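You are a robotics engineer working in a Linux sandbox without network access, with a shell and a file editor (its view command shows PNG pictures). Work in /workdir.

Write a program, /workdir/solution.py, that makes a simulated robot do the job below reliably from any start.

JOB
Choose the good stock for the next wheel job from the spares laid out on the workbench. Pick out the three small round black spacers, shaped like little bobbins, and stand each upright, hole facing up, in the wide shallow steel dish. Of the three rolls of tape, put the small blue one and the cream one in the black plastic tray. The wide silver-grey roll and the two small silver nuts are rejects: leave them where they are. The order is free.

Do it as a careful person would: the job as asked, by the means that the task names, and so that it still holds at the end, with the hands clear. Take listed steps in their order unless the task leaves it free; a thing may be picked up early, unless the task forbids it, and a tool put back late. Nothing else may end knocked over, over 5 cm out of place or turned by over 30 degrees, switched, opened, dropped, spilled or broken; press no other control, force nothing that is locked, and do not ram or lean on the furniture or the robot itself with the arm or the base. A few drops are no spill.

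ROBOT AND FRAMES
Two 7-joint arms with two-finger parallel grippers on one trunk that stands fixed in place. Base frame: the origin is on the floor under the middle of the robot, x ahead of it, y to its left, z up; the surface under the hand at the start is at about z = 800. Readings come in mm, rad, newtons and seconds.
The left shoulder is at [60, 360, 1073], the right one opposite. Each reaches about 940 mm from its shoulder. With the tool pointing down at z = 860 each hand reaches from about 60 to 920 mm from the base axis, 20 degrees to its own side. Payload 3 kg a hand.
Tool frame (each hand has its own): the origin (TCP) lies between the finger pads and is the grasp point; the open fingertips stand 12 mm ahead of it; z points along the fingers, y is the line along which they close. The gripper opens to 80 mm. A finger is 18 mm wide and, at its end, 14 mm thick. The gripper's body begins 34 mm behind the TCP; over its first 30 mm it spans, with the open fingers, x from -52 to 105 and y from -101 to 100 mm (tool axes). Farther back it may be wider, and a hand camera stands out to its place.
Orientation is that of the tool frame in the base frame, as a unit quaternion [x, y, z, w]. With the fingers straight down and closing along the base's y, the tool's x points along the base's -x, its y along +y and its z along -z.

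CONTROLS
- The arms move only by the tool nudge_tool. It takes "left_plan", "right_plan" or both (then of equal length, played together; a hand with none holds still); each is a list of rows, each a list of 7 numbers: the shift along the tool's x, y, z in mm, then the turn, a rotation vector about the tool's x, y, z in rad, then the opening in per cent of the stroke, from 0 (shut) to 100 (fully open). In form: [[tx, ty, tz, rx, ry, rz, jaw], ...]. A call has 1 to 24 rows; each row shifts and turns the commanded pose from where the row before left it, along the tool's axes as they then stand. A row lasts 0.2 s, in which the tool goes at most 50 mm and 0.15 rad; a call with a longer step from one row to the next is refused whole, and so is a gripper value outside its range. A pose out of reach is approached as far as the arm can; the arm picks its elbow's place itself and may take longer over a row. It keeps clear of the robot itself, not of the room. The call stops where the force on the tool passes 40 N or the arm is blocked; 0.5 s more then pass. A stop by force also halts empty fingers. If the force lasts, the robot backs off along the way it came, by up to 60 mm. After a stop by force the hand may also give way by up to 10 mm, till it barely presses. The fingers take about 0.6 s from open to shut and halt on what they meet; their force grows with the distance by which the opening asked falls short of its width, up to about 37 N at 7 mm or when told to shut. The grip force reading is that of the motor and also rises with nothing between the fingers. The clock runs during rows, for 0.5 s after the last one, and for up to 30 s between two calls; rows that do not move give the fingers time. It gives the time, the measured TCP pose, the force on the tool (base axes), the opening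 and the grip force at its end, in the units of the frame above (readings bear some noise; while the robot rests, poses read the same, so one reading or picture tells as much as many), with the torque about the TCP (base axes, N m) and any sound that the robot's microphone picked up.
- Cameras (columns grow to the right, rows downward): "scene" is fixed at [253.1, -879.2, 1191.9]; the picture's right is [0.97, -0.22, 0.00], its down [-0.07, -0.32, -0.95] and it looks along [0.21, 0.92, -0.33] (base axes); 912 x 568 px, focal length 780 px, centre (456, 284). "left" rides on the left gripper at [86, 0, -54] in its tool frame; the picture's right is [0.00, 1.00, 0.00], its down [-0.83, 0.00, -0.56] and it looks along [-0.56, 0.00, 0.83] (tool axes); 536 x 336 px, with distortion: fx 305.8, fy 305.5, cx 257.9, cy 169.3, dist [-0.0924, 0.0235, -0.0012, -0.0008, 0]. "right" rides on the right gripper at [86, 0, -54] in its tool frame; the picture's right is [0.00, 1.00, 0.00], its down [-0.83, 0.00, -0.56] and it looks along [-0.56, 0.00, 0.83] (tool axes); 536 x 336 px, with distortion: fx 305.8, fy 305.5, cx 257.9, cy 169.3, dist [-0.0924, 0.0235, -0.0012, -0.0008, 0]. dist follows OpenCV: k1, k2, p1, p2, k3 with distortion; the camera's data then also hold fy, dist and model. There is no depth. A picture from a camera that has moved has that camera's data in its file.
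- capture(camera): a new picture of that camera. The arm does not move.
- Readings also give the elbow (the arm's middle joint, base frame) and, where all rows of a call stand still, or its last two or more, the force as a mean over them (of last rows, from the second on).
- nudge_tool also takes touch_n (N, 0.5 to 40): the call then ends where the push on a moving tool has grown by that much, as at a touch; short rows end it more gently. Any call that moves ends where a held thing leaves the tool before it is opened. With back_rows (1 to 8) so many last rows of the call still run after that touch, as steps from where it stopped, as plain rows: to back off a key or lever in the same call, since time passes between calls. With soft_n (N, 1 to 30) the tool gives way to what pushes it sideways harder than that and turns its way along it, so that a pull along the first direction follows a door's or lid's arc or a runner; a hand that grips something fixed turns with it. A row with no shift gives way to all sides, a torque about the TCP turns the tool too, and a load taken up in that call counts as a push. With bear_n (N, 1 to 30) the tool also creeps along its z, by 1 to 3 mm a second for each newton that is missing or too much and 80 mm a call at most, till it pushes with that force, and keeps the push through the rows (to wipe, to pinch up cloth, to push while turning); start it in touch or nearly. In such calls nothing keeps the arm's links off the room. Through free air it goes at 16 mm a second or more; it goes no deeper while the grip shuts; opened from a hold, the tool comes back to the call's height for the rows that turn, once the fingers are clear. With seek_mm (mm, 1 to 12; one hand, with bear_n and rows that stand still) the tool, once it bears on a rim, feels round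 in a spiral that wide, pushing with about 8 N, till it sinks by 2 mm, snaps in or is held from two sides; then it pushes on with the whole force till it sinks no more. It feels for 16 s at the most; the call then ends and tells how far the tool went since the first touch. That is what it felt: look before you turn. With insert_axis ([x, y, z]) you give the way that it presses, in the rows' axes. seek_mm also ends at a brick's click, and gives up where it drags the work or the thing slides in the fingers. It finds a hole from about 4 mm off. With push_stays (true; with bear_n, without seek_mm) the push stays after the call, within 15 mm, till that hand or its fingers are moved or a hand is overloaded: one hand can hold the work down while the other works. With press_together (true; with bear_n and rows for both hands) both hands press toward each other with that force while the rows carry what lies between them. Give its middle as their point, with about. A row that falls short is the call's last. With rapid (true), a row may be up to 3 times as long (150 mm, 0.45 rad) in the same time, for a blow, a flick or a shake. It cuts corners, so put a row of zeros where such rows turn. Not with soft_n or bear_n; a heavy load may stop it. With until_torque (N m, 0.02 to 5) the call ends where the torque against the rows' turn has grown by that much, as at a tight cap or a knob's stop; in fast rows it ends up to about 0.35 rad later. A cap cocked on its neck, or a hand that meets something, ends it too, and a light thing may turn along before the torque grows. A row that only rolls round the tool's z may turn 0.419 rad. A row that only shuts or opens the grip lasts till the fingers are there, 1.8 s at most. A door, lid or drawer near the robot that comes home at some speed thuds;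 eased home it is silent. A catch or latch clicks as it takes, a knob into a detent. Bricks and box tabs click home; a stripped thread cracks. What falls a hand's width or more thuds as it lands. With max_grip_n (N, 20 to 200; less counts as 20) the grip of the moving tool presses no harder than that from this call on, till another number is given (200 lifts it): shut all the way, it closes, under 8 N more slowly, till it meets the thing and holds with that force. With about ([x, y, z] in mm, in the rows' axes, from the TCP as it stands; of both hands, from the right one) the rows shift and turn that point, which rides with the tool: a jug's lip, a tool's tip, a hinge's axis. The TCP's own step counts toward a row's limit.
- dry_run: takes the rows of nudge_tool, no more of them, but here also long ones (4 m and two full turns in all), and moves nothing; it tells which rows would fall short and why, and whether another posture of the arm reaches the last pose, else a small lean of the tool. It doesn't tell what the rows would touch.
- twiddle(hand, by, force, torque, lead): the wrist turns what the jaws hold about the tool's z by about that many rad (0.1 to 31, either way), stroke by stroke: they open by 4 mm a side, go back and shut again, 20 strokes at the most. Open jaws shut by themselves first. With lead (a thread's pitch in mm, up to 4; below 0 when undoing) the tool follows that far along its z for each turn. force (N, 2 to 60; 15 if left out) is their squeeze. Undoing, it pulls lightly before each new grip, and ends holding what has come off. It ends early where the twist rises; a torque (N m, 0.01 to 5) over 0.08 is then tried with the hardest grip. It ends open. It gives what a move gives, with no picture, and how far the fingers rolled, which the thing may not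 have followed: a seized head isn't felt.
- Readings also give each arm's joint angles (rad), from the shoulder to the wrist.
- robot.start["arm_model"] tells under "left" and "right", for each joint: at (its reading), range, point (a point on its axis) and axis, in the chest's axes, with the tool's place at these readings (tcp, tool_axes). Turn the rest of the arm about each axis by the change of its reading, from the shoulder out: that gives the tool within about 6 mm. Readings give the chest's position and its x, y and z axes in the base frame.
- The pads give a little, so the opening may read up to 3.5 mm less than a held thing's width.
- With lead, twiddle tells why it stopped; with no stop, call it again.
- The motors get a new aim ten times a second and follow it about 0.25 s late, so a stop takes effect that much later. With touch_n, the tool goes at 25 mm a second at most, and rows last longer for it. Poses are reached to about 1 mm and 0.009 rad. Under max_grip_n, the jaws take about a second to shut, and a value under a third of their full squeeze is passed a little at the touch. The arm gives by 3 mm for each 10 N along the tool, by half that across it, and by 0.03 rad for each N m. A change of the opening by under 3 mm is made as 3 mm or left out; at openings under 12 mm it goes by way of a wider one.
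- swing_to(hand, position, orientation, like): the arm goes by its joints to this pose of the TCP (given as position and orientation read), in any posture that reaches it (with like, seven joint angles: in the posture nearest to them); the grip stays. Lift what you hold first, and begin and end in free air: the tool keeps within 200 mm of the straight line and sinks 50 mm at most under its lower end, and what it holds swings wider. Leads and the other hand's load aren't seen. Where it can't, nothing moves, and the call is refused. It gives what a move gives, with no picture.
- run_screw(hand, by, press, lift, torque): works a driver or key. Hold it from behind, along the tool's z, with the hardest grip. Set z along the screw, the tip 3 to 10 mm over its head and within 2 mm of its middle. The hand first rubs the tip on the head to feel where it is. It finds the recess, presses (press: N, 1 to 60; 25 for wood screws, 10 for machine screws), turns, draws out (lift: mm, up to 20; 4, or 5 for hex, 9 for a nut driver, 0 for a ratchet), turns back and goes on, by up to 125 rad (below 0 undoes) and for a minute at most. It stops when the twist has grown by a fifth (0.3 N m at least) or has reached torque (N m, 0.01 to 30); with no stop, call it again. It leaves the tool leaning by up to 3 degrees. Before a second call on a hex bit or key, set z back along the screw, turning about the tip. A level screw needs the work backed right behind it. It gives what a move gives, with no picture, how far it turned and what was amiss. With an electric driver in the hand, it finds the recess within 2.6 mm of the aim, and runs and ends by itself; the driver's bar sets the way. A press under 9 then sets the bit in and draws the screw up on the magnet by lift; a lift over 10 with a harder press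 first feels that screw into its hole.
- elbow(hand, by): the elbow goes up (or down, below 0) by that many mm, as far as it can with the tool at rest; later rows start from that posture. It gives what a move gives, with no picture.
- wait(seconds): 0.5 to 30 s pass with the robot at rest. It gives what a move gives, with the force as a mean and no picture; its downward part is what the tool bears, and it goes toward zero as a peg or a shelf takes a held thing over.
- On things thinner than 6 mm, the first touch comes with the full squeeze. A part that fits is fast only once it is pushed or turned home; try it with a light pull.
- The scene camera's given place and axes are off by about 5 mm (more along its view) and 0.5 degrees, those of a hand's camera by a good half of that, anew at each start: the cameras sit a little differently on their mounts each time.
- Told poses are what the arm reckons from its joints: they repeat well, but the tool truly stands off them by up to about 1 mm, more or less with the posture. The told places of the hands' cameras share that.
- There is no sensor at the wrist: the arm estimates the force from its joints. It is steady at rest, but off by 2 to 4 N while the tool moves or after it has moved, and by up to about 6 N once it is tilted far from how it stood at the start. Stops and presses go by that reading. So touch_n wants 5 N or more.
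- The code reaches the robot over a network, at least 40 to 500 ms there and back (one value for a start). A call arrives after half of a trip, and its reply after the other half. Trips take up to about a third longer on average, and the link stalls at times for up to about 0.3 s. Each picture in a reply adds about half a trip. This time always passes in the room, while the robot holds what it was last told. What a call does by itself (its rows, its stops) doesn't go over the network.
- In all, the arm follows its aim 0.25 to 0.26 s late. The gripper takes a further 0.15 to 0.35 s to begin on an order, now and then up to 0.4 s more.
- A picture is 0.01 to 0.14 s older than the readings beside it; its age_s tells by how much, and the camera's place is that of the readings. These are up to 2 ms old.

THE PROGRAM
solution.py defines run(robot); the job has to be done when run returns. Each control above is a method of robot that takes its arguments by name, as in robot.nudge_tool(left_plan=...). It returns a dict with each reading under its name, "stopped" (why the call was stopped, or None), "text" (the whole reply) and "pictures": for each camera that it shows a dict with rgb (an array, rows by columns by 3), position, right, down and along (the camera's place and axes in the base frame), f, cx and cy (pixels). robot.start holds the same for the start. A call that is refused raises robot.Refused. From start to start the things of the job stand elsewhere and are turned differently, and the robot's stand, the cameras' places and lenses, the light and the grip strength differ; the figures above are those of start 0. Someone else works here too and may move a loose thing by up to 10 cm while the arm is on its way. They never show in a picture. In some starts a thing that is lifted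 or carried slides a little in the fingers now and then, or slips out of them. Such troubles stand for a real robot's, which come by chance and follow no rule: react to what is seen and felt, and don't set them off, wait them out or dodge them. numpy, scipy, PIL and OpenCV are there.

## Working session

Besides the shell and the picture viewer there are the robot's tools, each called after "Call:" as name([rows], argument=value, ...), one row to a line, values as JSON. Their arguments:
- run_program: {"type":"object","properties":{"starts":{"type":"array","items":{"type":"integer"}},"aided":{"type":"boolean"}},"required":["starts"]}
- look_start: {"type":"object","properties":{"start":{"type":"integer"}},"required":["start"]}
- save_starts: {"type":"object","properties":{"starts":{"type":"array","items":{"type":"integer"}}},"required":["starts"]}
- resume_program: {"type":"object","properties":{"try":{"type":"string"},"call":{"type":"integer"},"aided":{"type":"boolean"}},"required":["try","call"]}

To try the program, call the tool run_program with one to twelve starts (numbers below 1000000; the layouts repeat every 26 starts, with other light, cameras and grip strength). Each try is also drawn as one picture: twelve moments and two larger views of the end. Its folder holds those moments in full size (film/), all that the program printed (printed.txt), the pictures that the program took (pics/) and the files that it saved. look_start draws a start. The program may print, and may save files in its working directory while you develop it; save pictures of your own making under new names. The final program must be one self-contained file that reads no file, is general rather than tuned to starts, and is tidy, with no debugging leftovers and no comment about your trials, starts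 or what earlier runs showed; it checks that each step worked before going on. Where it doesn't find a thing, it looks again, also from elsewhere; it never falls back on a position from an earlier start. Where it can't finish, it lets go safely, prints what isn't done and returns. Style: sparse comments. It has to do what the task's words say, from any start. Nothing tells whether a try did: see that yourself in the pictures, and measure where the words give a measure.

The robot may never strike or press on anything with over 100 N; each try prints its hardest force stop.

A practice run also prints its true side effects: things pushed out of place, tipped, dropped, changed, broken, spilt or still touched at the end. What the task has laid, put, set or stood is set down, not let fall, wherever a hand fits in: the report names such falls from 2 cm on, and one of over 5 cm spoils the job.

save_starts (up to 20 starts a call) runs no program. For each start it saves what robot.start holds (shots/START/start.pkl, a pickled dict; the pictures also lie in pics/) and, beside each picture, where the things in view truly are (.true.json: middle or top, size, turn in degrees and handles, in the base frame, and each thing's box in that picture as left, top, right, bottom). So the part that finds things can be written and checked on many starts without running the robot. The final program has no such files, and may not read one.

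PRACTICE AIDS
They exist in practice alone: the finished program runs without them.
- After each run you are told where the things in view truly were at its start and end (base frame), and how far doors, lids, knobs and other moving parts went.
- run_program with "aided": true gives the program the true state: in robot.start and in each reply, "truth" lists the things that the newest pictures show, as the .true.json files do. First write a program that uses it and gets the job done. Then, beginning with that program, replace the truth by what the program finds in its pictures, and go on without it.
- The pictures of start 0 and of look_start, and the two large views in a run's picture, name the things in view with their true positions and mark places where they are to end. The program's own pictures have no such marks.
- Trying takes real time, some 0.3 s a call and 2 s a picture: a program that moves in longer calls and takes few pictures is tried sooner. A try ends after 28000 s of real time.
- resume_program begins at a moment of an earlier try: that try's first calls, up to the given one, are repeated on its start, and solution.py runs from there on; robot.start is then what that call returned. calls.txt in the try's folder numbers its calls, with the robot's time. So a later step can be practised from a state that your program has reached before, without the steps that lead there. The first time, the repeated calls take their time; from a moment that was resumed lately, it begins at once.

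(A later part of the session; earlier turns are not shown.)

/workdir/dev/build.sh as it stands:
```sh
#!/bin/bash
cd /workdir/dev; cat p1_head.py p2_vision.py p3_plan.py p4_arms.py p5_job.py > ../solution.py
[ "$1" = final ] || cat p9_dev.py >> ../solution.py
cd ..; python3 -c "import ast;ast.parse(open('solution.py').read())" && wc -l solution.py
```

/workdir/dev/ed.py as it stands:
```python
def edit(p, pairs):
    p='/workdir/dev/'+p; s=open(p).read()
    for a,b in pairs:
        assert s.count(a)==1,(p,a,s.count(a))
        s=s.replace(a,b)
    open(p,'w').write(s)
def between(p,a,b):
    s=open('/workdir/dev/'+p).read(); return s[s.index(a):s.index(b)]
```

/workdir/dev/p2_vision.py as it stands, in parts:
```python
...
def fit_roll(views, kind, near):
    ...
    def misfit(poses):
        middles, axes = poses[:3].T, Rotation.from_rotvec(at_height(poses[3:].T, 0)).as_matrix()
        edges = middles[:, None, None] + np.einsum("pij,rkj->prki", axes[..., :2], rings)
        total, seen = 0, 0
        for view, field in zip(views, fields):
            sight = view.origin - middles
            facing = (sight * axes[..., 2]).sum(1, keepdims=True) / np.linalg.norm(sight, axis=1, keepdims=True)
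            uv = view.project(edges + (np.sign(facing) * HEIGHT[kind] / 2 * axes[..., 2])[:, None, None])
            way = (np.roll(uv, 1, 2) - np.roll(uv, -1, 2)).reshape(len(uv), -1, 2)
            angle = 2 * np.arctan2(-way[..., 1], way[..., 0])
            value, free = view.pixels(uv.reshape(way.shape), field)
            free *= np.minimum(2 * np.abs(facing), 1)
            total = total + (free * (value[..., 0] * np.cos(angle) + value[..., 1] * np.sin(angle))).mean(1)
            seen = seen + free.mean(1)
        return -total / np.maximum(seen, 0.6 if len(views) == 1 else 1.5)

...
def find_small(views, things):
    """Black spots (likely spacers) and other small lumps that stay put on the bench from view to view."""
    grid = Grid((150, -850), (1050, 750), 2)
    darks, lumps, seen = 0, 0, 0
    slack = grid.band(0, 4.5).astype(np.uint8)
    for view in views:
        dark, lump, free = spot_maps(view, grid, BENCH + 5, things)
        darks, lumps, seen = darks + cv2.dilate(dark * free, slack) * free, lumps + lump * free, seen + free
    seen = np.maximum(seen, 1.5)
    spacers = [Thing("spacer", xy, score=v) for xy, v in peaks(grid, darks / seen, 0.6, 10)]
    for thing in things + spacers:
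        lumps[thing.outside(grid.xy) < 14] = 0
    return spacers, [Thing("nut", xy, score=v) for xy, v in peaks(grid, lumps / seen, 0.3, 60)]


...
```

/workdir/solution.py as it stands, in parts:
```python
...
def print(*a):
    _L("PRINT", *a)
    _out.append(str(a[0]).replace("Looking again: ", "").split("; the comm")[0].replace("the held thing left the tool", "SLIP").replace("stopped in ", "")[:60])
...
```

```bash
cd /workdir && cat dev/p5_job.py dev/p9_dev.py
```

```text
# ---------------------------------------------------------------- the job

NAMES = dict(spacer="spacer", blue="blue tape", cream="cream tape")
HOLDERS = dict(spacer="dish", blue="tray", cream="tray")
WANTED = dict(spacer=3, blue=1, cream=1)
TRIES_EACH = 8
CARRY_PACE = 0.75
SURELY_BLACK = 0.95
# Survey stations: x, tilt in degrees, y of the left hand, y of the right hand.
STATIONS = [(430, 25, 400, -100), (430, 25, 100, -400), (640, 8, 100, -400), (640, 8, 400, -100)]
STATION_SHIFTS = [(0, 0), (-70, 110), (-40, -110)]


def count_near(spots, xy, reach=20):
    return sum(np.linalg.norm(spot - xy) < reach for spot in spots)


class Job:
    def __init__(self, robot):
        self.arms = Arms(robot)
        self.things, self.landmarks, self.bumps = [], [], []
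        self.setbacks, self.not_spacers = [], []
        self.falls = {kind: [] for kind in WANTED}
        self.tries = dict.fromkeys(WANTED, 0)
        self.held = None

    def all(self, kind):
        return [t for t in self.things if t.kind == kind]

    def one(self, kind):
        return next(iter(self.all(kind)), None)

    def others(self, *things):
        return [t for t in self.things + self.bumps if t not in things]

    def placed(self, kind):
        return [t for t in self.all(kind) if t.foot > BENCH and not (t.lying or t.perched or self.off_centre(t))]

    def off_centre(self, thing):
        """A spacer that stands at the wall of the dish is worth a few tries to move it in."""
        return (thing.kind == "spacer" and self.one("dish").outside(thing.xy, floor=True) > -18
                and count_near(self.setbacks, thing.xy, 8) < 3)

    def undone(self):
        return [kind for kind, count in WANTED.items() if len(self.placed(kind)) < count]

    def survey(self, shift):
        arms, views = self.arms, []
        for hand in SHOULDER:
            if arms.pose(hand)[2] < HIGH + 20 or arms.strained(hand):
                arms.park(hand)
        arms.jaw = dict(left=0.0, right=0.0)
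        for x, tilt, *ys in STATIONS:
            arms.move({hand: np.r_[x + shift[0], y + shift[1], BENCH + 360, np.pi, np.radians(tilt)]
                       for hand, y in zip(("left", "right"), ys)})
            views += [arms.look("left"), arms.look("right")]
        large = find_large(views, self.falls)
        clutter = find_clutter(views, large)
        spots, lumps = find_small(views, large)
        spots = [s for s in spots if count_near([p[:2] for p in SHOULDER.values()], s.xy, 900)]
        self.landmarks += [t.xy for t in large] + [s.xy for s in spots if s.score > SURELY_BLACK]
        self.things = large + clutter + lumps
        self.things += [s if self.may_be_spacer(s) else replace(s, kind="nut") for s in spots]
        dish = self.one("dish")
        if dish:
            hand = min(SHOULDER, key=lambda h: np.linalg.norm(dish.xy - SHOULDER[h][:2]))
            self.take_over(hand)
            self.inspect_dish(hand)

    def may_be_spacer(self, spot):
        if spot.score > SURELY_BLACK:
            return count_near(self.not_spacers, spot.xy) < 2
        return (not count_near(self.not_spacers, spot.xy) and not count_near([c.xy for c in self.all("clutter")], spot.xy, 120)
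                and len(self.landmarks) > 2 and depth_within(self.landmarks, spot.xy) > -100)

    def take_over(self, hand):
        self.arms.park("left" if hand == "right" else "right")
        if self.arms.strained(hand):
            self.arms.park(hand)
        self.arms.rise(hand)

    def view_of(self, hand, thing, yaw):
        self.arms.go(hand, look_pose(hand, thing.xy, TRAVEL if thing.kind == "spacer" else BENCH + 125, yaw))
        return self.arms.look(hand)

    def inspect_dish(self, hand):
        dish, known = self.one("dish"), [s.xy for s in self.placed("spacer")]
        for _ in range(2):
            view = self.view_of(hand, dish, self.arms.pose(hand)[3])
            dish.xy = (find_round([view], Grid.around(dish.xy, 130, 1), "dish") or dish).xy
            found = find_spacers(view, dish.xy, DISH_FLOOR_R, DISH_FLOOR)
            # Seen at a slant, a standing and a lying spacer look much the same.
            checked = [self.look_closely(hand, s, self.arms.pose(hand)[3]) if s.lying or not count_near(known, s.xy, 8) else s
                       for s in found]
            if all(checked):
                break
        self.things = [t for t in self.things if t.kind != "spacer" or t.foot == BENCH]
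        self.things += [close or spacer for close, spacer in zip(checked, found)]

    def ways(self, thing):
        """Sites and grips in order of preference; a spot on the bench lets the other hand or another grip go on."""
        others = self.others(thing)
        bench = bench_site(thing, others, self.landmarks)
        if thing.toppled:
            # A toppled thing's top points away from where it came down.
            fall = min(self.falls[thing.kind], key=thing.outside, default=thing.xy)
            thing.yaw += np.pi * (thing.local(fall)[0] > 0)
        if thing.kind in ROLLS:
            later = "cream" if thing.kind == "blue" and "cream" in self.undone() else None
            yield tray_site(thing.kind, self.one("tray"), others, later), righting_grips(thing)
        elif not thing.lying:
            yield dish_site(self.one("dish"), others), grips("spacer")
        yield bench, righting_grips(thing)
        if thing.lying or thing.lean:
            yield bench, grips(thing.kind)

    def choose(self, thing):
        others = self.others(thing)
        for site, choices in self.ways(thing):
            snug = [replace(grip, ahead=ahead) for grip in choices for ahead in (-5.5, 5.5)]
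            for plan in (plan_transfers(thing, site, others, choices) or plan_transfers(thing, site, others, snug))[:6]:
                self.take_over(plan.grip.hand)
                stops = [raised(plan.pick, TRAVEL), plan.pick, raised(plan.pick, TRAVEL), raised(plan.place, TRAVEL), plan.place]
                if self.arms.reachable(plan.grip.hand, stops):
                    return plan
        raise Trouble(f"no way to take the {NAMES[thing.kind]}")

    def look_closely(self, hand, thing, yaw):
        """The thing as seen from just above where it is thought to be, if it is there."""
        view = self.view_of(hand, thing, yaw)
        if thing.kind == "spacer":
            return min(find_spacers(view, thing.xy, 20, thing.foot), key=lambda s: thing.outside(s.xy), default=None)
        kinds = ("cream", "grey") if thing.kind == "cream" else (thing.kind,)
        rolls = filter(None, (find_round([view], Grid.around(thing.xy, 100, 1), kind, thing.foot) for kind in kinds))
        seen = max((r for r in rolls if np.linalg.norm(r.xy - thing.xy) < 20), key=lambda r: r.score, default=None)
        return seen if seen and seen.kind == thing.kind else None

    def find_again(self, hand, thing, yaw):
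        seen = self.look_closely(hand, thing, yaw)
        if not seen:
            if thing.kind == "spacer":
                self.not_spacers.append(thing.xy)
            raise Trouble(f"no {NAMES[thing.kind]} where one was expected")
        return seen

    def aim(self, thing):
        """A plan that fits a close look at the thing; a perched roll is better known from the survey's many views."""
        plan = self.choose(thing)
        if thing.perched:
            return plan
        self.arms.jaw[plan.grip.hand] = plan.grip.opening
        seen = self.find_again(plan.grip.hand, thing, plan.pick[3])
        shift, was_lying = seen.xy - thing.xy, thing.lying
        thing.xy, thing.yaw, thing.lying = seen.xy, seen.yaw, seen.lying
        if thing in self.placed(thing.kind):
            return None
        if was_lying or thing.lying or np.linalg.norm(shift) > 8:
            return self.choose(thing)
        plan.pick[:2] += shift
        return plan

    def pick(self, thing, plan):
        arms, hand = self.arms, plan.grip.hand
        arms.jaw[hand] = plan.grip.opening
        arms.go(hand, raised(plan.pick, max(TRAVEL - 15, thing.top + 30)))
        touched = arms.lower(hand, raised(plan.pick, plan.pick[2] + 8), 10, 8) or arms.lower(hand, plan.pick, 3, 8)
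        if touched and arms.pose(hand)[2] > plan.pick[2] + (14 if thing.perched else 1.5):
            p, axes = arms.placement(hand)
            self.bumps = [Thing("nut", (p + axes @ [0, s * (arms.jaw[hand] / 2 + 7), 12])[:2], p[2] - 18) for s in (-1, 1)]
            raise Trouble(f"the hand met something on its way down to the {NAMES[thing.kind]}")
        arms.set_jaw(hand, 0)
        least, most = (7, 20) if thing.lying and not plan.grip.rights else HELD_OPENINGS[thing.kind]
        if not least < arms.opening(hand) < most:
            arms.set_jaw(hand, plan.grip.opening)
            raise Trouble(f"the fingers missed the {NAMES[thing.kind]}")
        self.held = thing, plan.grip

    def holding(self):
        return self.held and self.arms.opening(self.held[1].hand) > 5

    def check_grip(self):
        if not self.holding():
            raise Trouble(f"the {NAMES[self.held[0].kind]} slipped out")

    def load(self):
        """The held thing where it hangs now."""
        thing, grip = self.held
        pose = self.arms.pose(grip.hand)
        return replace(thing, xy=pose[:2] + replace(grip, tilt=pose[4]).aside(pose[3]), foot=pose[2] - grip.height)

    def carry(self, place, holder=None):
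        (thing, grip), arms = self.held, self.arms
        z = CARRY + grip.height + thing.perched * (10 + RADIUS[thing.kind] * np.sin(thing.lean))
        path = carry_path(grip, raised(arms.pose(grip.hand), z), raised(place, z), self.others(thing), holder, self.landmarks)
        path[:, 2] = np.maximum(path[:, 2], arms.pose(grip.hand)[2])
        arms.go(grip.hand, path[0], CARRY_PACE)
        self.check_grip()
        arms.follow({grip.hand: path}, CARRY_PACE)
        self.check_grip()

    def set_down(self, place, foot):
        (thing, grip), arms = self.held, self.arms
        below, above = (7, 8) if thing.kind == "spacer" else (14, 35 if thing.lean else 15)
        touched = arms.lower(grip.hand, raised(place, place[2] + 7), 10, 6) or \
            arms.lower(grip.hand, raised(place, place[2] - below), 1.2, 5)
        self.check_grip()
        if not touched or arms.pose(grip.hand)[2] > place[2] + above:
            self.bumps = [Thing("nut", self.load().xy, foot)] if touched else []
            raise Trouble(f"the {NAMES[thing.kind]} did not meet the surface where it should")
        if thing.lean:
            self.falls[thing.kind].append(self.load().xy)
        thing.xy, thing.foot, thing.lying, thing.lean = self.load().xy, foot, False, 0.0
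        self.release()

    def release(self):
        (thing, grip), self.held = self.held, None
        self.arms.set_jaw(grip.hand, OPEN_TO_LEAVE[thing.kind])
        self.arms.rise(grip.hand)

    def transfer(self, thing):
        self.tries[thing.kind] += 1
        self.setbacks.append(thing.xy)
        before = len(self.placed(thing.kind))
        plan = self.aim(thing)
        if not plan:
            return
        hand, holder = plan.grip.hand, plan.site.holder
        self.pick(thing, plan)
        self.carry(plan.place, holder)
        self.set_down(plan.place, plan.site.foot)
        self.setbacks.pop()
        if holder and holder.kind == "dish":
            self.inspect_dish(hand)
            if len(self.placed("spacer")) <= before:
                raise Trouble("the spacer is not seen standing in the dish")
        elif holder:
            thing.xy = self.find_again(hand, thing, plan.place[3]).xy
        self.bumps = []

    def put_aside(self):
        """Sets what is held on a free spot of the bench, or else on whatever is below it."""
        thing, grip = self.held
        others = self.others(thing)
        site = bench_site(self.load(), others, self.landmarks)
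        poses, cost = grip.options(site, OPEN_TO_LEAVE[thing.kind], others, TWISTS[grip.hand])
        cost = cost + 1.5 * np.abs(poses[..., 3] - self.arms.pose(grip.hand)[3])
        try:
            if np.isfinite(cost).any():
                place = poses[np.unravel_index(cost.argmin(), cost.shape)]
                self.arms.rise(grip.hand, CARRY + grip.height)
                self.carry(place)
                self.set_down(place, BENCH)
        finally:
            if self.holding():
                self.arms.lower(grip.hand, raised(self.arms.pose(grip.hand), BENCH + 8), 5, 6)
                self.release()

    def recover(self):
        """Frees the hands and lifts them clear."""
        try:
            if self.holding():
                self.arms.set_jaw(self.held[1].hand, 0)
            if self.holding():
                self.put_aside()
        except Trouble as trouble:
            print(f"While letting go: {trouble}")
        if self.held:
            thing, grip = self.held
            pose = self.arms.before_stop(grip.hand)
            self.falls[thing.kind].append(pose[:2] + grip.aside(pose[3]))
        self.held = None
        for hand in SHOULDER:
            self.arms.rise(hand)

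    def next_thing(self):
        """A perched roll is in the way and comes first; doubtful spots come last, after the things that gave trouble."""
        due = [thing for kind in self.undone() if self.one(HOLDERS[kind]) and self.tries[kind] < TRIES_EACH * WANTED[kind]
               for thing in self.all(kind) if thing not in self.placed(kind)]
        return min(due, default=None, key=lambda t: (
            not t.perched, t.kind == "spacer" and t.foot == BENCH and t.score < SURELY_BLACK, count_near(self.setbacks, t.xy)))

    def work(self):
        fruitless = 0
        for _ in range(30):
            try:
                self.recover()
                self.survey(STATION_SHIFTS[fruitless % len(STATION_SHIFTS)])
                fruitless += not self.next_thing()
                if not self.undone() or fruitless > len(STATION_SHIFTS):
                    return
                while self.next_thing():
                    self.transfer(self.next_thing())
            except Trouble as trouble:
                print(f"Looking again: {trouble}")

    def finish(self):
        for step in (self.recover, lambda: self.arms.park("left"), lambda: self.arms.park("right")):
            try:
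                step()
            except Trouble as trouble:
                print(f"While clearing the hands: {trouble}")
        for kind in self.undone():
            print(f"Not done: {WANTED[kind] - len(self.placed(kind))} {NAMES[kind]} not in place in the {HOLDERS[kind]}")
        if not self.undone():
            print("Done.")


def run(robot):
    job = Job(robot)
    job.work()
    job.finish()


# ---- development logging
import pickle as _pk, builtins as _bi, traceback as _tb
_run, _log, _views, _out = run, open("log.txt", "w"), [], []
def _L(*a):
    _bi.print(*a, file=_log, flush=True)
def print(*a):
    _L("PRINT", *a)
    _out.append(str(a[0]).replace("Looking again: ", "").split("; the comm")[0].replace("the held thing left the tool", "SLIP").replace("stopped in ", "")[:60])
class _R:
    def __init__(s, r): s.r, s.start, s.Refused, s.n, s.truth, s.pos = r, r.start, r.Refused, 0, r.start.get("truth"), {}
    def __getattr__(s, k):
        def f(**kw):
            s.n += 1
            o = getattr(s.r, k)(**kw)
            if o.get("truth"): s.truth = o["truth"]
            if k == "nudge_tool":
                hs = [h for h in ("left", "right") if h + "_plan" in kw]
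                _L(f"  #{s.n} t{o['clock']}", *[f"{h[0]} n{len(kw[h+'_plan'])} {o[h+'_position']} w{o[h+'_opening']} F{o[h+'_force']} Q{np.round(o[h+'_joint angles'],1)}" for h in hs], kw.get("touch_n", ""), o["stopped"] or "",
                   *[l for l in o["text"].split("\n") if not l.startswith(("left_", "right_", "chest", "clock", "stopped")) and "allow a turn" not in l])
            elif k == "swing_to": _L(f"  #{s.n} swing stopped", o["stopped"], o[kw["hand"]+"_joint angles"], o[kw["hand"]+"_position"])
            elif k == "dry_run": _L(f"  #{s.n} dry", o["text"])
            elif k == "capture" and o.get("truth"):
                for t in o["truth"]:
                    if "centre" in t:
                        key = (t["name"], tuple(t["centre"]), t.get("tilt"))
                        if key not in s.pos: s.pos[key] = 1; _L("   TRUE", *key)
            return o
        return f
def _wrap(cls, name, after):
    old = getattr(cls, name)
    def f(self, *a, **k):
        r = old(self, *a, **k); after(self, r, *a, **k); return r
    setattr(cls, name, f)
def _T(t): return f"{t.kind}({t.xy[0]:.1f},{t.xy[1]:.1f},{t.foot:.0f}{',LYING' if t.lying else ''}{f',y{np.degrees(t.yaw):.0f}' if t.kind=='tray' or t.lying else ''}|{t.score:.2f})"
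Thing.__repr__ = _T
def _look(self, v, hand, load=None):
    import inspect
    _views.append(dict(v.cam, cam=hand, n=self.robot.n, tag=inspect.stack()[2].function.replace("view_of", inspect.stack()[3].function), truth=self.robot.truth, free=np.packbits(v.free), pose=self.pose(hand), opening=self.opening(hand)))
_wrap(Arms, "look", _look)
_wrap(Job, "survey", lambda s, r, *a: _L("SURVEY", [t for t in s.things if t.kind not in ("nut", "clutter")], len(s.all("nut")), len(s.all("clutter"))))
_wrap(Job, "choose", lambda s, r, t: _L("PLAN", t, r.grip.hand, f"tilt{np.degrees(r.grip.tilt):.0f} side{r.grip.side} rise{r.grip.rise} rights{r.grip.rights} c{r.cost:.1f}", r.pick, r.place, r.site.holder))
_wrap(Job, "look_closely", lambda s, r, h, t, y: _L("LOOK", t, "->", r))
_wrap(Arms, "before_stop", lambda s, r, h: _L("PRINT fall", r))
_wrap(Job, "inspect_dish", lambda s, r, *a: _L("DISH", s.one("dish"), [t for t in s.all("spacer") if t.foot > BENCH]))
np.set_printoptions(precision=2, suppress=True)
def run(robot):
    try: _run(_R(robot))
    except Exception:
        _L(_tb.format_exc()); raise
    finally:
        [_pk.dump(_views[i:i + 50], open(f"views{i // 50:02d}.pkl", "wb")) for i in range(0, len(_views), 50)]; _bi.print(" / ".join(_out))
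```

Call:
run_program(starts=[27,32,33,34,35,37,38,52], aided=true)

```text
start 27: the program ran to its end; ended at 287 s after 135 calls; force stops 0; side effects: none; picture: runs/018_start27/film.png
truly, at the start (base frame, mm): hub spacer middle [584.0, 90.0, 805.0], turned -29.0 degrees; dish top [937.0, -332.0, 814.0], turned -53.0 degrees; hub spacer middle [422.0, 110.0, 805.0], turned -143.0 degrees; hub spacer middle [627.0, 44.0, 805.0], turned 78.0 degrees; insulating tape middle [620.0, -297.0, 809.0], turned 133.0 degrees; tray top [868.0, 304.0, 804.0], turned -123.0 degrees; masking tape middle [398.0, -2.0, 812.0], turned -49.0 degrees; duct tape middle [533.0, -90.0, 824.0], turned 142.0 degrees; spare eight mm nut middle [644.0, 232.0, 803.0], turned 108.0 degrees; spare eight mm nut middle [718.0, 59.0, 803.0], turned -174.0 degrees; parts tray middle [868.0, 304.0, 820.0], turned -123.0 degrees
truly, at the end (base frame, mm): hub spacer middle [925.0, -313.0, 819.0], turned -7.0 degrees; dish top [937.0, -332.0, 814.0], turned -53.0 degrees; hub spacer middle [900.0, -333.0, 819.0], turned -111.0 degrees; hub spacer middle [925.0, -357.0, 819.0], turned 160.0 degrees; insulating tape middle [909.0, 274.0, 813.0], turned 178.0 degrees; tray top [868.0, 304.0, 804.0], turned -123.0 degrees; masking tape middle [816.0, 323.0, 816.0], turned -8.0 degrees; duct tape middle [533.0, -90.0, 824.0], turned 142.0 degrees; spare eight mm nut middle [644.0, 232.0, 803.0], turned 108.0 degrees; spare eight mm nut middle [718.0, 59.0, 803.0], turned -174.0 degrees
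Done.

start 32: the program ran to its end; ended at 287 s after 133 calls; force stops 0; side effects: none; picture: runs/018_start32/film.png
truly, at the start (base frame, mm): hub spacer middle [469.0, 211.0, 805.0], turned -62.0 degrees; dish top [933.0, -349.0, 814.0], turned 132.0 degrees; hub spacer middle [440.0, 7.0, 805.0], turned -126.0 degrees; hub spacer middle [589.0, 17.0, 805.0], turned 49.0 degrees; insulating tape middle [744.0, -59.0, 809.0], turned -58.0 degrees; tray top [844.0, 323.0, 804.0], turned -32.0 degrees; masking tape middle [494.0, 99.0, 812.0], turned 135.0 degrees; duct tape middle [526.0, -79.0, 824.0], turned -84.0 degrees; spare eight mm nut middle [691.0, 19.0, 803.0], turned -118.0 degrees; spare eight mm nut middle [824.0, -169.0, 803.0], turned -144.0 degrees; parts tray middle [844.0, 323.0, 820.0], turned -32.0 degrees
truly, at the end (base frame, mm): hub spacer middle [921.0, -375.0, 819.0], turned -69.0 degrees; dish top [933.0, -349.0, 814.0], turned 132.0 degrees; hub spacer middle [895.0, -352.0, 819.0], turned -66.0 degrees; hub spacer middle [920.0, -331.0, 819.0], turned 160.0 degrees; insulating tape middle [856.0, 381.0, 813.0], turned -26.0 degrees; tray top [844.0, 323.0, 804.0], turned -32.0 degrees; masking tape middle [815.0, 279.0, 816.0], turned 158.0 degrees; duct tape middle [526.0, -79.0, 824.0], turned -84.0 degrees; spare eight mm nut middle [691.0, 19.0, 803.0], turned -118.0 degrees; spare eight mm nut middle [824.0, -169.0, 803.0], turned -144.0 degrees
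Done.

start 33: the program ran to its end; ended at 321 s after 161 calls; force stops 0; side effects: none; picture: runs/018_start33/film.png
truly, at the start (base frame, mm): hub spacer middle [467.0, 242.0, 805.0], turned -77.0 degrees; dish top [723.0, -247.0, 814.0], turned -2.0 degrees; hub spacer middle [770.0, -37.0, 805.0], turned -75.0 degrees; hub spacer middle [814.0, -50.0, 805.0], turned 10.0 degrees; insulating tape middle [856.0, -101.0, 809.0], turned 133.0 degrees; tray top [698.0, 342.0, 804.0], turned 123.0 degrees; masking tape middle [387.0, 85.0, 812.0], turned 42.0 degrees; duct tape middle [517.0, -72.0, 824.0], turned 140.0 degrees; spare eight mm nut middle [629.0, -137.0, 803.0], turned 52.0 degrees; spare eight mm nut middle [634.0, -37.0, 803.0], turned 166.0 degrees; parts tray middle [698.0, 342.0, 820.0], turned 123.0 degrees; parts dish middle [723.0, -247.0, 821.0], turned -2.0 degrees
truly, at the end (base frame, mm): hub spacer middle [699.0, -249.0, 819.0], turned -121.0 degrees; dish top [724.0, -247.0, 814.0], turned -2.0 degrees; hub spacer middle [733.0, -221.0, 819.0], turned -73.0 degrees; hub spacer middle [743.0, -265.0, 819.0], turned -39.0 degrees; insulating tape middle [641.0, 260.0, 813.0], turned 162.0 degrees; tray top [698.0, 342.0, 804.0], turned 123.0 degrees; masking tape middle [762.0, 367.0, 816.0], turned 82.0 degrees; duct tape middle [517.0, -72.0, 824.0], turned 140.0 degrees; spare eight mm nut middle [629.0, -137.0, 803.0], turned 52.0 degrees; spare eight mm nut middle [634.0, -37.0, 803.0], turned 166.0 degrees
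truly, parts that move: degreaser spray trigger turns from 0 (shut) to 20 (open) degrees: -0 at the start, -0 to -0 on the way, -0 at the end
row 6 (right hand): SLIP / Done.

start 34: the program ran to its end; ended at 345 s after 161 calls; force stops 0; side effects: none; picture: runs/018_start34/film.png
truly, at the start (base frame, mm): hub spacer middle [654.0, -139.0, 805.0], turned -4.0 degrees; dish top [874.0, -588.0, 814.0], turned 51.0 degrees; hub spacer middle [463.0, 41.0, 805.0], turned 104.0 degrees; hub spacer middle [704.0, -193.0, 805.0], turned 134.0 degrees; insulating tape middle [511.0, -265.0, 809.0], turned -28.0 degrees; tray top [809.0, 94.0, 804.0], turned 151.0 degrees; masking tape middle [307.0, 2.0, 812.0], turned -144.0 degrees; duct tape middle [560.0, -95.0, 824.0], turned -49.0 degrees; spare eight mm nut middle [478.0, -136.0, 803.0], turned -68.0 degrees; spare eight mm nut middle [580.0, -349.0, 803.0], turned 33.0 degrees; parts tray middle [809.0, 94.0, 820.0], turned 151.0 degrees
truly, at the end (base frame, mm): hub spacer middle [875.0, -570.0, 819.0], turned 132.0 degrees; dish top [874.0, -588.0, 814.0], turned 51.0 degrees; hub spacer middle [842.0, -579.0, 819.0], turned 143.0 degrees; hub spacer middle [861.0, -609.0, 819.0], turned 133.0 degrees; insulating tape middle [798.0, 154.0, 813.0], turned 10.0 degrees; tray top [809.0, 94.0, 804.0], turned 151.0 degrees; masking tape middle [786.0, 52.0, 816.0], turned -112.0 degrees; duct tape middle [560.0, -95.0, 824.0], turned -49.0 degrees; spare eight mm nut middle [478.0, -136.0, 803.0], turned -68.0 degrees; spare eight mm nut middle [580.0, -349.0, 803.0], turned 33.0 degrees
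the fingers missed the spacer / Done.

start 35: the program ran to its end; ended at 231 s after 128 calls; force stops 0; side effects: none; picture: runs/018_start35/film.png
truly, at the start (base frame, mm): hub spacer middle [536.0, 152.0, 805.0], turned 172.0 degrees; dish top [884.0, -399.0, 814.0], turned -74.0 degrees; hub spacer middle [778.0, -89.0, 805.0], turned 75.0 degrees; hub spacer middle [828.0, -139.0, 805.0], turned 152.0 degrees; insulating tape middle [676.0, -1.0, 809.0], turned -69.0 degrees; tray top [789.0, 393.0, 804.0], turned 141.0 degrees; masking tape middle [388.0, 168.0, 812.0], turned -155.0 degrees; duct tape middle [581.0, -167.0, 824.0], turned -148.0 degrees; spare eight mm nut middle [611.0, 89.0, 803.0], turned -114.0 degrees; spare eight mm nut middle [583.0, 28.0, 803.0], turned -173.0 degrees; parts tray middle [789.0, 393.0, 820.0], turned 141.0 degrees
truly, at the end (base frame, mm): hub spacer middle [852.0, -398.0, 819.0], turned 121.0 degrees; dish top [884.0, -399.0, 814.0], turned -74.0 degrees; hub spacer middle [883.0, -419.0, 819.0], turned 48.0 degrees; hub spacer middle [888.0, -375.0, 819.0], turned 135.0 degrees; insulating tape middle [815.0, 351.0, 813.0], turned -39.0 degrees; tray top [789.0, 393.0, 804.0], turned 141.0 degrees; masking tape middle [807.0, 459.0, 816.0], turned -121.0 degrees; duct tape middle [581.0, -167.0, 824.0], turned -148.0 degrees; spare eight mm nut middle [611.0, 89.0, 803.0], turned -114.0 degrees; spare eight mm nut middle [583.0, 28.0, 803.0], turned -173.0 degrees
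truly, parts that move: degreaser spray trigger turns from 0 (shut) to 20 (open) degrees: -0 at the start, -0 to -0 on the way, -0 at the end
Done.

start 37: the program ran to its end; ended at 351 s after 151 calls; force stops 0; side effects: none; picture: runs/018_start37/film.png
truly, at the start (base frame, mm): hub spacer middle [476.0, 249.0, 805.0], turned -1.0 degrees; dish top [919.0, -287.0, 814.0], turned 65.0 degrees; hub spacer middle [884.0, 148.0, 805.0], turned -149.0 degrees; hub spacer middle [813.0, -68.0, 805.0], turned 25.0 degrees; insulating tape middle [713.0, -39.0, 809.0], turned 107.0 degrees; tray top [770.0, 428.0, 804.0], turned 127.0 degrees; masking tape middle [364.0, 116.0, 812.0], turned -58.0 degrees; duct tape middle [620.0, 154.0, 824.0], turned -121.0 degrees; spare eight mm nut middle [436.0, 218.0, 803.0], turned -171.0 degrees; spare eight mm nut middle [785.0, 56.0, 803.0], turned 84.0 degrees; parts tray middle [770.0, 428.0, 820.0], turned 127.0 degrees
truly, at the end (base frame, mm): hub spacer middle [912.0, -313.0, 819.0], turned -5.0 degrees; dish top [919.0, -287.0, 814.0], turned 65.0 degrees; hub spacer middle [908.0, -269.0, 819.0], turned -41.0 degrees; hub spacer middle [881.0, -294.0, 819.0], turned 9.0 degrees; insulating tape middle [822.0, 419.0, 813.0], turned 142.0 degrees; tray top [770.0, 428.0, 804.0], turned 127.0 degrees; masking tape middle [719.0, 391.0, 816.0], turned -15.0 degrees; duct tape middle [620.0, 154.0, 824.0], turned -121.0 degrees; spare eight mm nut middle [436.0, 218.0, 803.0], turned -171.0 degrees; spare eight mm nut middle [785.0, 56.0, 803.0], turned 84.0 degrees
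Done.

start 38: the program ran to its end; ended at 315 s after 145 calls; force stops 0; side effects: none; picture: runs/018_start38/film.png
truly, at the start (base frame, mm): hub spacer middle [581.0, 131.0, 805.0], turned -48.0 degrees; dish top [897.0, -306.0, 814.0], turned -36.0 degrees; hub spacer middle [871.0, -99.0, 805.0], turned 41.0 degrees; hub spacer middle [845.0, -130.0, 805.0], turned -164.0 degrees; insulating tape middle [739.0, -277.0, 809.0], turned -138.0 degrees; tray top [980.0, 294.0, 804.0], turned -55.0 degrees; masking tape middle [358.0, 32.0, 812.0], turned -37.0 degrees; duct tape middle [638.0, 30.0, 824.0], turned 66.0 degrees; spare eight mm nut middle [520.0, 75.0, 803.0], turned 108.0 degrees; spare eight mm nut middle [558.0, -79.0, 803.0], turned -52.0 degrees; parts dish middle [897.0, -306.0, 821.0], turned -36.0 degrees
truly, at the end (base frame, mm): hub spacer middle [893.0, -329.0, 819.0], turned -49.0 degrees; dish top [897.0, -306.0, 814.0], turned -36.0 degrees; hub spacer middle [895.0, -285.0, 819.0], turned 29.0 degrees; hub spacer middle [866.0, -310.0, 819.0], turned -165.0 degrees; insulating tape middle [935.0, 309.0, 813.0], turned -156.0 degrees; tray top [980.0, 294.0, 804.0], turned -55.0 degrees; masking tape middle [937.0, 214.0, 816.0], turned -47.0 degrees; duct tape middle [638.0, 30.0, 824.0], turned 66.0 degrees; spare eight mm nut middle [520.0, 75.0, 803.0], turned 108.0 degrees; spare eight mm nut middle [558.0, -79.0, 803.0], turned -52.0 degrees
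truly, parts that move: pump key slides from 0 (shut) to 2 (open) mm: -0 at the start, -0 to -0 on the way, -0 at the end; degreaser spray trigger turns from 0 (shut) to 20 (open) degrees: -0 at the start, -0 to -0 on the way, -0 at the end; tyre valve turns from 0 (shut) to 8 (open) degrees: 0 at the start, 0 to 0 on the way, 0 at the end
Done.

start 52: the program ran to its end; ended at 265 s after 124 calls; force stops 0; side effects: none; picture: runs/018_start52/film.png
truly, at the start (base frame, mm): hub spacer middle [339.0, 227.0, 805.0], turned -152.0 degrees; dish top [517.0, -343.0, 814.0], turned -75.0 degrees; hub spacer middle [542.0, -36.0, 805.0], turned -107.0 degrees; hub spacer middle [398.0, -112.0, 805.0], turned -127.0 degrees; insulating tape middle [557.0, 55.0, 809.0], turned 66.0 degrees; tray top [809.0, 244.0, 804.0], turned 167.0 degrees; masking tape middle [428.0, 289.0, 812.0], turned -170.0 degrees; duct tape middle [415.0, 128.0, 824.0], turned 104.0 degrees; spare eight mm nut middle [598.0, 319.0, 803.0], turned 116.0 degrees; spare eight mm nut middle [509.0, -83.0, 803.0], turned -175.0 degrees; parts dish middle [517.0, -343.0, 821.0], turned -75.0 degrees; wooden chock middle [727.0, -509.0, 838.0], turned -94.0 degrees
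truly, at the end (base frame, mm): hub spacer middle [495.0, -344.0, 819.0], turned 134.0 degrees; dish top [517.0, -343.0, 814.0], turned -75.0 degrees; hub spacer middle [531.0, -368.0, 819.0], turned -156.0 degrees; hub spacer middle [530.0, -320.0, 819.0], turned -157.0 degrees; insulating tape middle [801.0, 195.0, 813.0], turned 86.0 degrees; tray top [809.0, 244.0, 804.0], turned 167.0 degrees; masking tape middle [818.0, 304.0, 816.0], turned -165.0 degrees; duct tape middle [415.0, 128.0, 824.0], turned 104.0 degrees; spare eight mm nut middle [598.0, 319.0, 803.0], turned 116.0 degrees; spare eight mm nut middle [509.0, -83.0, 803.0], turned -175.0 degrees
truly, parts that move: degreaser spray trigger turns from 0 (shut) to 20 (open) degrees: -0 at the start, -0 to -0 on the way, -0 at the end
Done.
```

```bash
cd /workdir && ls runs/018_start34; grep -n "PRINT" runs/018_start34/log.txt; n=$(grep -n "fingers missed" runs/018_start34/log.txt | cut -d: -f1); sed -n "$((n-22)),$((n+30))p" runs/018_start34/log.txt | cut -c1-230
```

```text
calls.txt
film
film.png
log.txt
pics
printed.txt
solution.py
views00.pkl
31:PRINT Looking again: the fingers missed the spacer
165:PRINT Done.
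   TRUE spare eight mm nut (580.0, -349.0, 803.0) 0
  #4 t7.7 l n12 [429.6, 99.9, 1160.5] w0.0 F[1.4, 1.2, 0.6] Q[ 0.3 -0.1  0.2  1.9  0.2  1.7  0.5] r n12 [430.1, -399.9, 1160.4] w0.0 F[0.2, 0.8, -1.5] Q[-0.1 -0.3 -0.   2.1 -0.   1.8 -0.1]  
  #7 t11.2 l n9 [640.4, 99.9, 1160.2] w0.0 F[0.7, 0.8, -1.5] Q[0.3 0.3 0.1 1.3 0.  1.6 0.4] r n9 [640.2, -400.2, 1160.6] w0.0 F[-1.8, -0.2, 0.4] Q[-0.1  0.2  0.   1.6 -0.   1.5 -0.1]  
   TRUE parts tray (809.0, 94.0, 820.0) 0
  #10 t15.4 l n12 [639.0, 400.8, 1159.3] w0.0 F[-0.3, -0.7, 0.1] Q[-0.   0.2 -0.1  1.6  0.   1.5 -0.1] r n12 [640.7, -99.3, 1158.1] w0.0 F[-1.5, -1.1, -1.3] Q[ 0.2  0.3  0.2  1.4 -0.   1.6  0.4]  
  #13 t24.9 l n14 [309.8, 499.2, 1178.6] w0.0 F[2.4, -1.6, 0.3] Q[-0.2 -0.9 -0.2  2.5 -0.1  1.5  0.2]  
  #14 t28.3 r n13 [746.0, -319.6, 1040.6] w0.0 F[-0.1, -0.3, 0.7] Q[-0.   0.6  0.2  1.3 -0.3  1.4 -0.8]  
  #15 t31.7 r n13 [853.3, -539.9, 924.5] w0.0 F[-0.1, -0.6, 1.0] Q[-0.3  1.   0.2  1.1 -0.5  1.  -1.9]  
   TRUE parts dish (874.0, -588.0, 821.0) 0
   TRUE wooden chock (1090.0, -397.0, 838.0) 0
DISH dish(872.3,-586.3,800|0.66) []
SURVEY [cream(310.1,1.1,800|0.75), grey(559.8,-95.6,800|0.64), dish(872.3,-586.3,800|0.66), blue(510.5,-262.6,800|0.88), tray(809.2,92.7,800,y151|0.85), spacer(463.2,41.0,800|1.10), spacer(655.9,-139.3,800|1.10), spacer(704.9,-192
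  #17 dry every row is in reach
PLAN spacer(463.2,41.0,800|1.10) right tilt15 side0 rise0 rightsFalse c2.8 [463.2   40.96 815.72   4.27   0.26] [ 840.33 -578.32  829.72    6.01    0.26] dish(872.3,-586.3,800|0.66)
  #18 t36.6 r n14 [667.2, -229.7, 907.0] w31.9 F[-0.3, 0.1, -0.8] Q[ 0.   0.5  0.3  1.8 -0.5  1.  -1. ]  
  #19 t40.2 r n14 [481.0, 79.8, 890.0] w31.9 F[-0.2, -0.2, 0.0] Q[ 0.5  0.6  0.4  1.8 -0.3  1.1 -0.1]  
LOOK spacer(463.2,41.0,800|1.10) -> spacer(462.8,42.7,800|0.88)
  #21 t42.4 r n4 [463.0, 42.1, 875.1] w31.9 F[-1.0, 0.6, -0.2] Q[ 0.4  0.5  0.4  1.9 -0.3  1.  -0.1]  
  #22 t45.2 r n6 [462.3, 43.3, 823.5] w31.9 F[-0.6, 1.1, 1.9] Q[ 0.5  0.6  0.4  1.9 -0.4  0.9 -0.1] 8 
  #23 t46.6 r n3 [462.8, 43.1, 815.8] w31.9 F[-0.9, 0.2, 1.7] Q[ 0.5  0.6  0.4  1.9 -0.4  0.9 -0.1] 8 
  #24 t48.1 r n1 [462.8, 43.1, 815.9] w0.0 F[-0.8, 0.2, 1.8] Q[ 0.5  0.6  0.4  1.9 -0.4  0.9 -0.1]  
  #25 t49.5 r n1 [462.8, 43.1, 815.9] w31.9 F[-0.8, 0.2, 1.8] Q[ 0.5  0.6  0.4  1.9 -0.4  0.9 -0.1]  
PRINT Looking again: the fingers missed the spacer
  #26 t51.3 r n5 [462.7, 42.5, 890.0] w31.9 F[-0.3, -1.0, -1.4] Q[ 0.4  0.5  0.4  1.9 -0.3  1.1 -0.1]  
  #27 t53.3 r n6 [462.2, 43.1, 999.8] w31.9 F[0.4, -0.8, -0.6] Q[ 0.4  0.3  0.4  1.8 -0.2  1.3 -0.2]  
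  #28 t58.5 r n22 [309.8, -498.7, 1181.8] w31.9 F[-0.6, 0.5, -0.2] Q[-0.3 -0.9 -0.1  2.5 -0.1  1.5  0.1]  
  #29 t62.6 l n16 [430.2, 400.7, 1160.4] w0.0 F[1.2, -0.7, -0.1] Q[ 0.  -0.3 -0.1  2.1 -0.1  1.8 -0.1] r n16 [428.0, -99.5, 1159.1] w0.0 F[-2.1, -1.1, -1.2] Q[ 0.1 -0.1  0.4  1.9  0.2  1.7  0.5]  
   TRUE hub spacer (446.0, -48.0, 805.0) 0
  #32 t66.8 l n12 [428.7, 99.8, 1160.0] w0.0 F[2.3, -1.8, 0.7] Q[ 0.2 -0.1  0.3  1.9  0.2  1.7  0.5] r n12 [430.4, -401.0, 1159.4] w0.0 F[0.2, -0.2, -0.3] Q[-0.1 -0.3  0.   2.1 -0.   1.8 -0.1]  
  #35 t70.3 l n9 [640.0, 101.4, 1159.8] w0.0 F[0.4, 0.5, -0.9] Q[ 0.2  0.3  0.2  1.4 -0.   1.6  0.4] r n9 [640.3, -399.1, 1159.5] w0.0 F[-1.3, -0.1, -0.9] Q[-0.1  0.2  0.1  1.6 -0.   1.5 -0.1]  
  #38 t74.5 l n12 [639.3, 400.0, 1160.5] w0.0 F[0.5, -2.4, -0.5] Q[-0.1  0.2  0.   1.6 -0.   1.5 -0.1] r n12 [640.2, -100.1, 1159.9] w0.0 F[-1.6, -2.0, 0.0] Q[ 0.2  0.3  0.2  1.4 -0.   1.6  0.4]  
  #41 t83.0 l n14 [309.0, 497.9, 1179.3] w0.0 F[2.1, -0.6, -0.7] Q[-0.3 -0.9 -0.1  2.5 -0.1  1.5  0.1]  
  #42 t86.3 r n13 [746.4, -319.8, 1041.9] w0.0 F[-0.9, -0.4, 0.3] Q[-0.1  0.6  0.3  1.3 -0.3  1.4 -0.8]  
  #43 t89.8 r n13 [854.1, -539.2, 925.2] w0.0 F[-0.1, -0.1, 1.0] Q[-0.3  1.   0.2  1.  -0.6  1.  -1.9]  
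DISH dish(872.0,-586.4,800|0.67) []
SURVEY [cream(310.1,1.1,800|0.76), grey(559.9,-95.8,800|0.63), dish(872.0,-586.4,800|0.67), blue(510.4,-262.7,800|0.88), tray(809.2,92.6,800,y151|0.85), spacer(447.5,-49.0,800|1.10), spacer(655.5,-139.5,800|1.10), spacer(704.9,-19
  #45 dry every row is in reach
PLAN spacer(447.5,-49.0,800|1.10) right tilt15 side0 rise0 rightsFalse c1.9 [447.47 -48.97 815.72   5.39   0.26] [ 840.03 -578.44  829.72    6.01    0.26] dish(872.0,-586.4,800|0.67)
  #46 t94.4 r n13 [637.4, -277.8, 906.4] w31.9 F[0.8, -1.0, 0.7] Q[-0.2  0.3  0.4  2.1 -0.7  0.7 -1.4]  
  #47 t97.8 r n13 [420.3, -15.5, 889.9] w31.9 F[-1.2, -3.0, 1.1] Q[ 0.2  0.2  0.7  2.3 -0.6  0.7 -1. ]  
LOOK spacer(447.5,-49.0,800|1.10) -> spacer(444.1,-47.5,800|0.86)
  #49 t100.0 r n4 [444.2, -47.5, 874.7] w31.9 F[-1.5, 0.0, 1.9] Q[ 0.1  0.2  0.6  2.4 -0.7  0.7 -1. ]  
  #50 t102.8 r n6 [443.9, -47.9, 824.2] w31.9 F[-0.4, -0.5, 1.3] Q[ 0.2  0.4  0.5  2.3 -0.8  0.6 -0.9] 8 
  #51 t104.3 r n3 [444.2, -47.0, 816.0] w31.9 F[-0.3, -0.5, 0.8] Q[ 0.2  0.4  0.5  2.3 -0.8  0.6 -0.8] 8 
  #52 t105.7 r n1 [444.1, -47.2, 816.2] w13.9 F[-0.5, -0.5, 1.0] Q[ 0.2  0.4  0.5  2.3 -0.8  0.6 -0.8]  
  #53 t107.2 r n3 [443.7, -47.6, 827.4] w13.9 F[-0.1, -1.1, -0.4] Q[ 0.2  0.4  0.5  2.3 -0.8  0.6 -0.9]  
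  #54 t111.5 r n17 [604.0, -338.5, 843.1] w13.9 F[-0.7, 0.7, 1.6] Q[-0.4  0.4  0.4  2.3 -0.9  0.3 -1.9]  
  #55 t115.7 r n17 [839.3, -578.6, 866.1] w13.9 F[-0.6, 0.1, 0.4] Q[-0.6  1.   0.5  1.2 -0.6  0.8 -2.9]  
  #56 t117.7 r n3 [840.0, -578.5, 837.2] w13.9 F[0.3, 0.0, 0.7] Q[-0.6  1.1  0.5  1.2 -0.6  0.8 -2.9] 6 
  #57 t120.3 r n13 [840.6, -578.8, 831.2] w13.9 F[1.3, 0.3, 1.8] Q[-0.6  1.1  0.5  1.1 -0.6  0.8 -2.9] 5 stopped in row 9 (right hand): the force on the tool changed by as much as was asked; the commanded pose now lies on the row'
  #58 t122.1 r n8 [840.3, -578.5, 831.2] w13.9 F[1.3, 0.1, 1.5] Q[-0.6  1.1  0.5  1.1 -0.6  0.8 -2.9] 5 stopped in row 5 (right hand): the force on the tool changed by as much as was asked; the commanded pose now lies on the row's
  #59 t123.9 r n1 [840.3, -578.5, 831.2] w22.8 F[1.2, 0.0, 1.3] Q[-0.6  1.1  0.5  1.1 -0.6  0.8 -2.9]  
  #60 t125.5 r n4 [840.5, -579.1, 889.9] w22.8 F[0.8, -0.4, -0.1] Q[-0.6  1.   0.5  1.2 -0.6  0.8 -2.9]  
```

View /workdir/runs/018_start34/film.png

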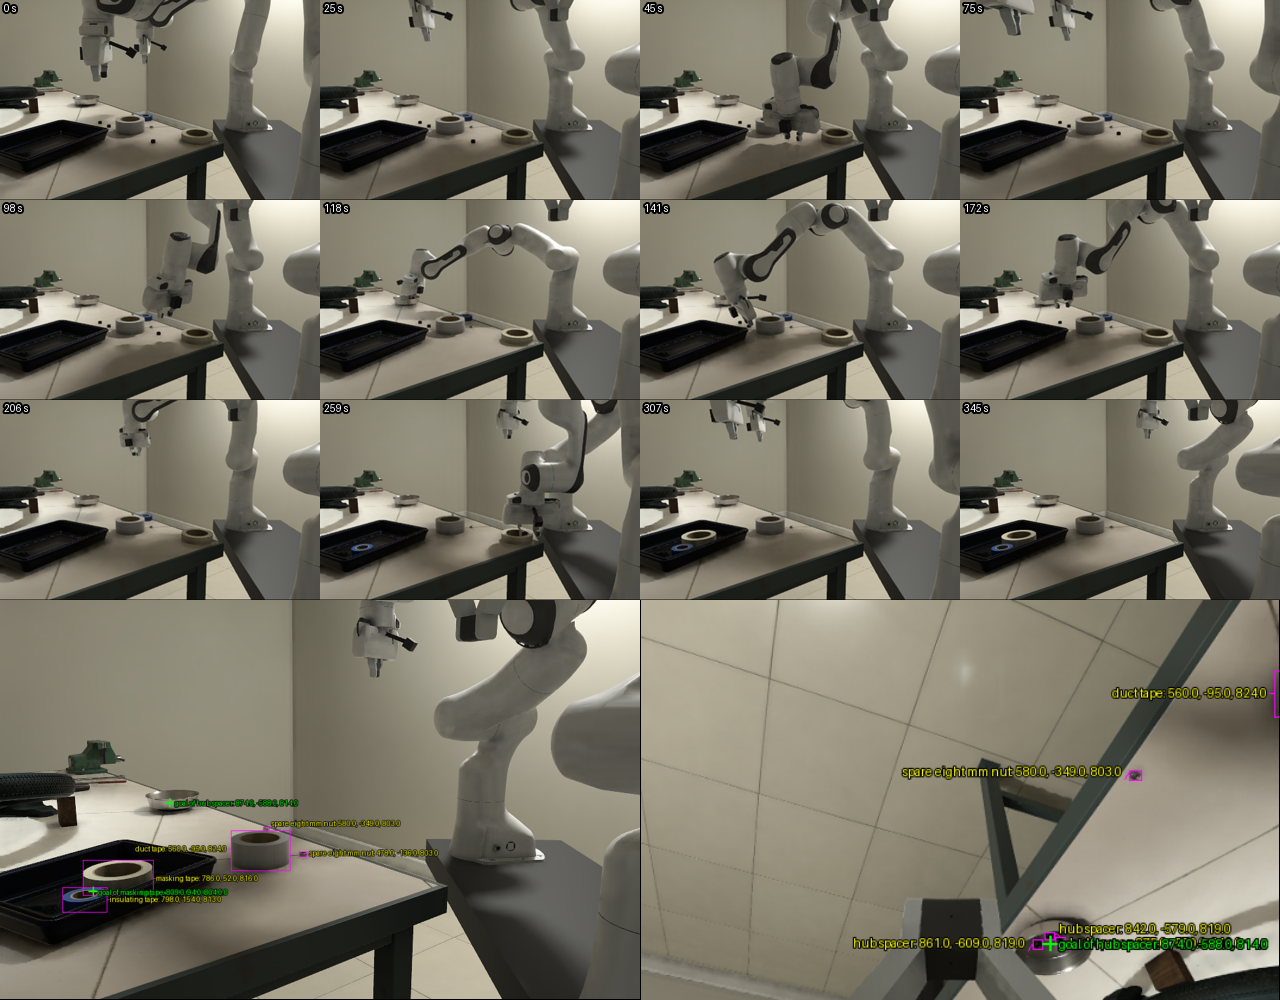

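```bash
cd /workdir && python3 - <<'E'
exec(open('dev/ed.py').read())
edit('p2_vision.py',[("np.maximum(seen, 0.6 if len(views) == 1 else 1.5)","np.maximum(seen, 1.5)")])
E
bash dev/build.sh final
python3 - <<'E'
import ast,re,collections
s=open('/workdir/solution.py').read()
t=ast.parse(s)
names=collections.Counter()
defs=set()
for n in ast.walk(t):
    if isinstance(n,ast.Name) and isinstance(n.ctx,ast.Load): names[n.id]+=1
    if isinstance(n,ast.Attribute) and isinstance(n.ctx,ast.Load): names[n.attr]+=1
    if isinstance(n,(ast.FunctionDef,ast.ClassDef)): defs.add(n.name)
    if isinstance(n,ast.Name) and isinstance(n.ctx,ast.Store): defs.add(n.id)
    if isinstance(n,ast.Attribute) and isinstance(n.ctx,ast.Store): defs.add(n.attr)
    if isinstance(n,ast.alias): defs.add(n.asname or n.name)
print([d for d in defs if not names[d]])
for f in ast.walk(t):
    if isinstance(f,ast.FunctionDef):
        used={n.id for n in ast.walk(f) if isinstance(n,ast.Name) and isinstance(n.ctx,ast.Load)}
        st={n.id for n in ast.walk(f) if isinstance(n,ast.Name) and isinstance(n.ctx,ast.Store)}|{a.arg for a in f.args.args}
        u=st-used-{'_','self'}
        if u: print(f.name,u)
L=[(i+1,len(l)) for i,l in enumerate(s.split('\n')) if len(l)>120]
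print(len(L),L)
E
awk 'length>120{print NR": "$0}' solution.py
```

```text
1186 solution.py
['__init__', '_']
19 [(54, 122), (90, 123), (205, 121), (399, 123), (421, 128), (444, 124), (519, 122), (582, 124), (753, 129), (791, 121), (948, 127), (968, 126), (998, 129), (1044, 123), (1069, 126), (1151, 121), (1152, 122), (1155, 127), (1178, 121)]
54:         return np.linalg.norm(np.asarray(xy)[..., :2] - self.xy, axis=-1) - (DISH_FLOOR_R if floor else RADIUS[self.kind])
90:     return [np.vstack([box((-10, 10), (s * w, s * (w + 14)), (12, -7)), box((-11, 11), (s * w, s * (w + 26)), (-22, -34))])
205:     score = np.max([ring_score(views, grid, kind, foot + dz) for dz in ((-3.5, 0, 3.5) if len(views) == 1 else (0,))], 0)
399:     standing = max((fit_outline(view, Thing("spacer", xy, foot), above) for above in (0, foot + 5)), key=lambda t: t.score)
421:     fits = [fit_spacer(view, xy, foot) for xy, _ in peaks(grid, outline * free, 0.2, 10) if np.linalg.norm(xy - around) < reach]
444: BODY = np.vstack([box((-15, 0, 15), np.linspace(-101, 101, 21), (-34,)), box((-22, 22), np.linspace(-101, 101, 11), (-42,)),
519:         gap = clearance(poses[near][:, None, :3] + points[low] @ frame(poses[near][:, 3], tilt).transpose(0, 2, 1), thing)
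582:         return [Grip(hand, "spacer", tilt, swing=RIGHTING_TILT - tilt) for hand in SHOULDER for tilt in RIGHTING_PICK_TILTS]
753:         return np.array(self.state[hand + "_position"], float), Rotation.from_quat(self.state[hand + "_orientation"]).as_matrix()
791:         steps = np.maximum(np.linalg.norm(steps[..., :3], axis=-1) / 46, np.linalg.norm(steps[..., 3:], axis=-1) / 0.135)
948:         return (not count_near(self.not_spacers, spot.xy) and not count_near([c.xy for c in self.all("clutter")], spot.xy, 120)
968:             checked = [self.look_closely(hand, s, self.arms.pose(hand)[3]) if s.lying or not count_near(known, s.xy, 8) else s
998:                 stops = [raised(plan.pick, TRAVEL), plan.pick, raised(plan.pick, TRAVEL), raised(plan.place, TRAVEL), plan.place]
1044:             self.bumps = [Thing("nut", (p + axes @ [0, s * (arms.jaw[hand] / 2 + 7), 12])[:2], p[2] - 18) for s in (-1, 1)]
1069:         path = carry_path(grip, raised(arms.pose(grip.hand), z), raised(place, z), self.others(thing), holder, self.landmarks)
1151:         """A perched roll is in the way and comes first; doubtful spots come last, after the things that gave trouble."""
1152:         due = [thing for kind in self.undone() if self.one(HOLDERS[kind]) and self.tries[kind] < TRIES_EACH * WANTED[kind]
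1155:             not t.perched, t.kind == "spacer" and t.foot == BENCH and t.score < SURELY_BLACK, count_near(self.setbacks, t.xy)))
1178:             print(f"Not done: {WANTED[kind] - len(self.placed(kind))} {NAMES[kind]} not in place in the {HOLDERS[kind]}")
```

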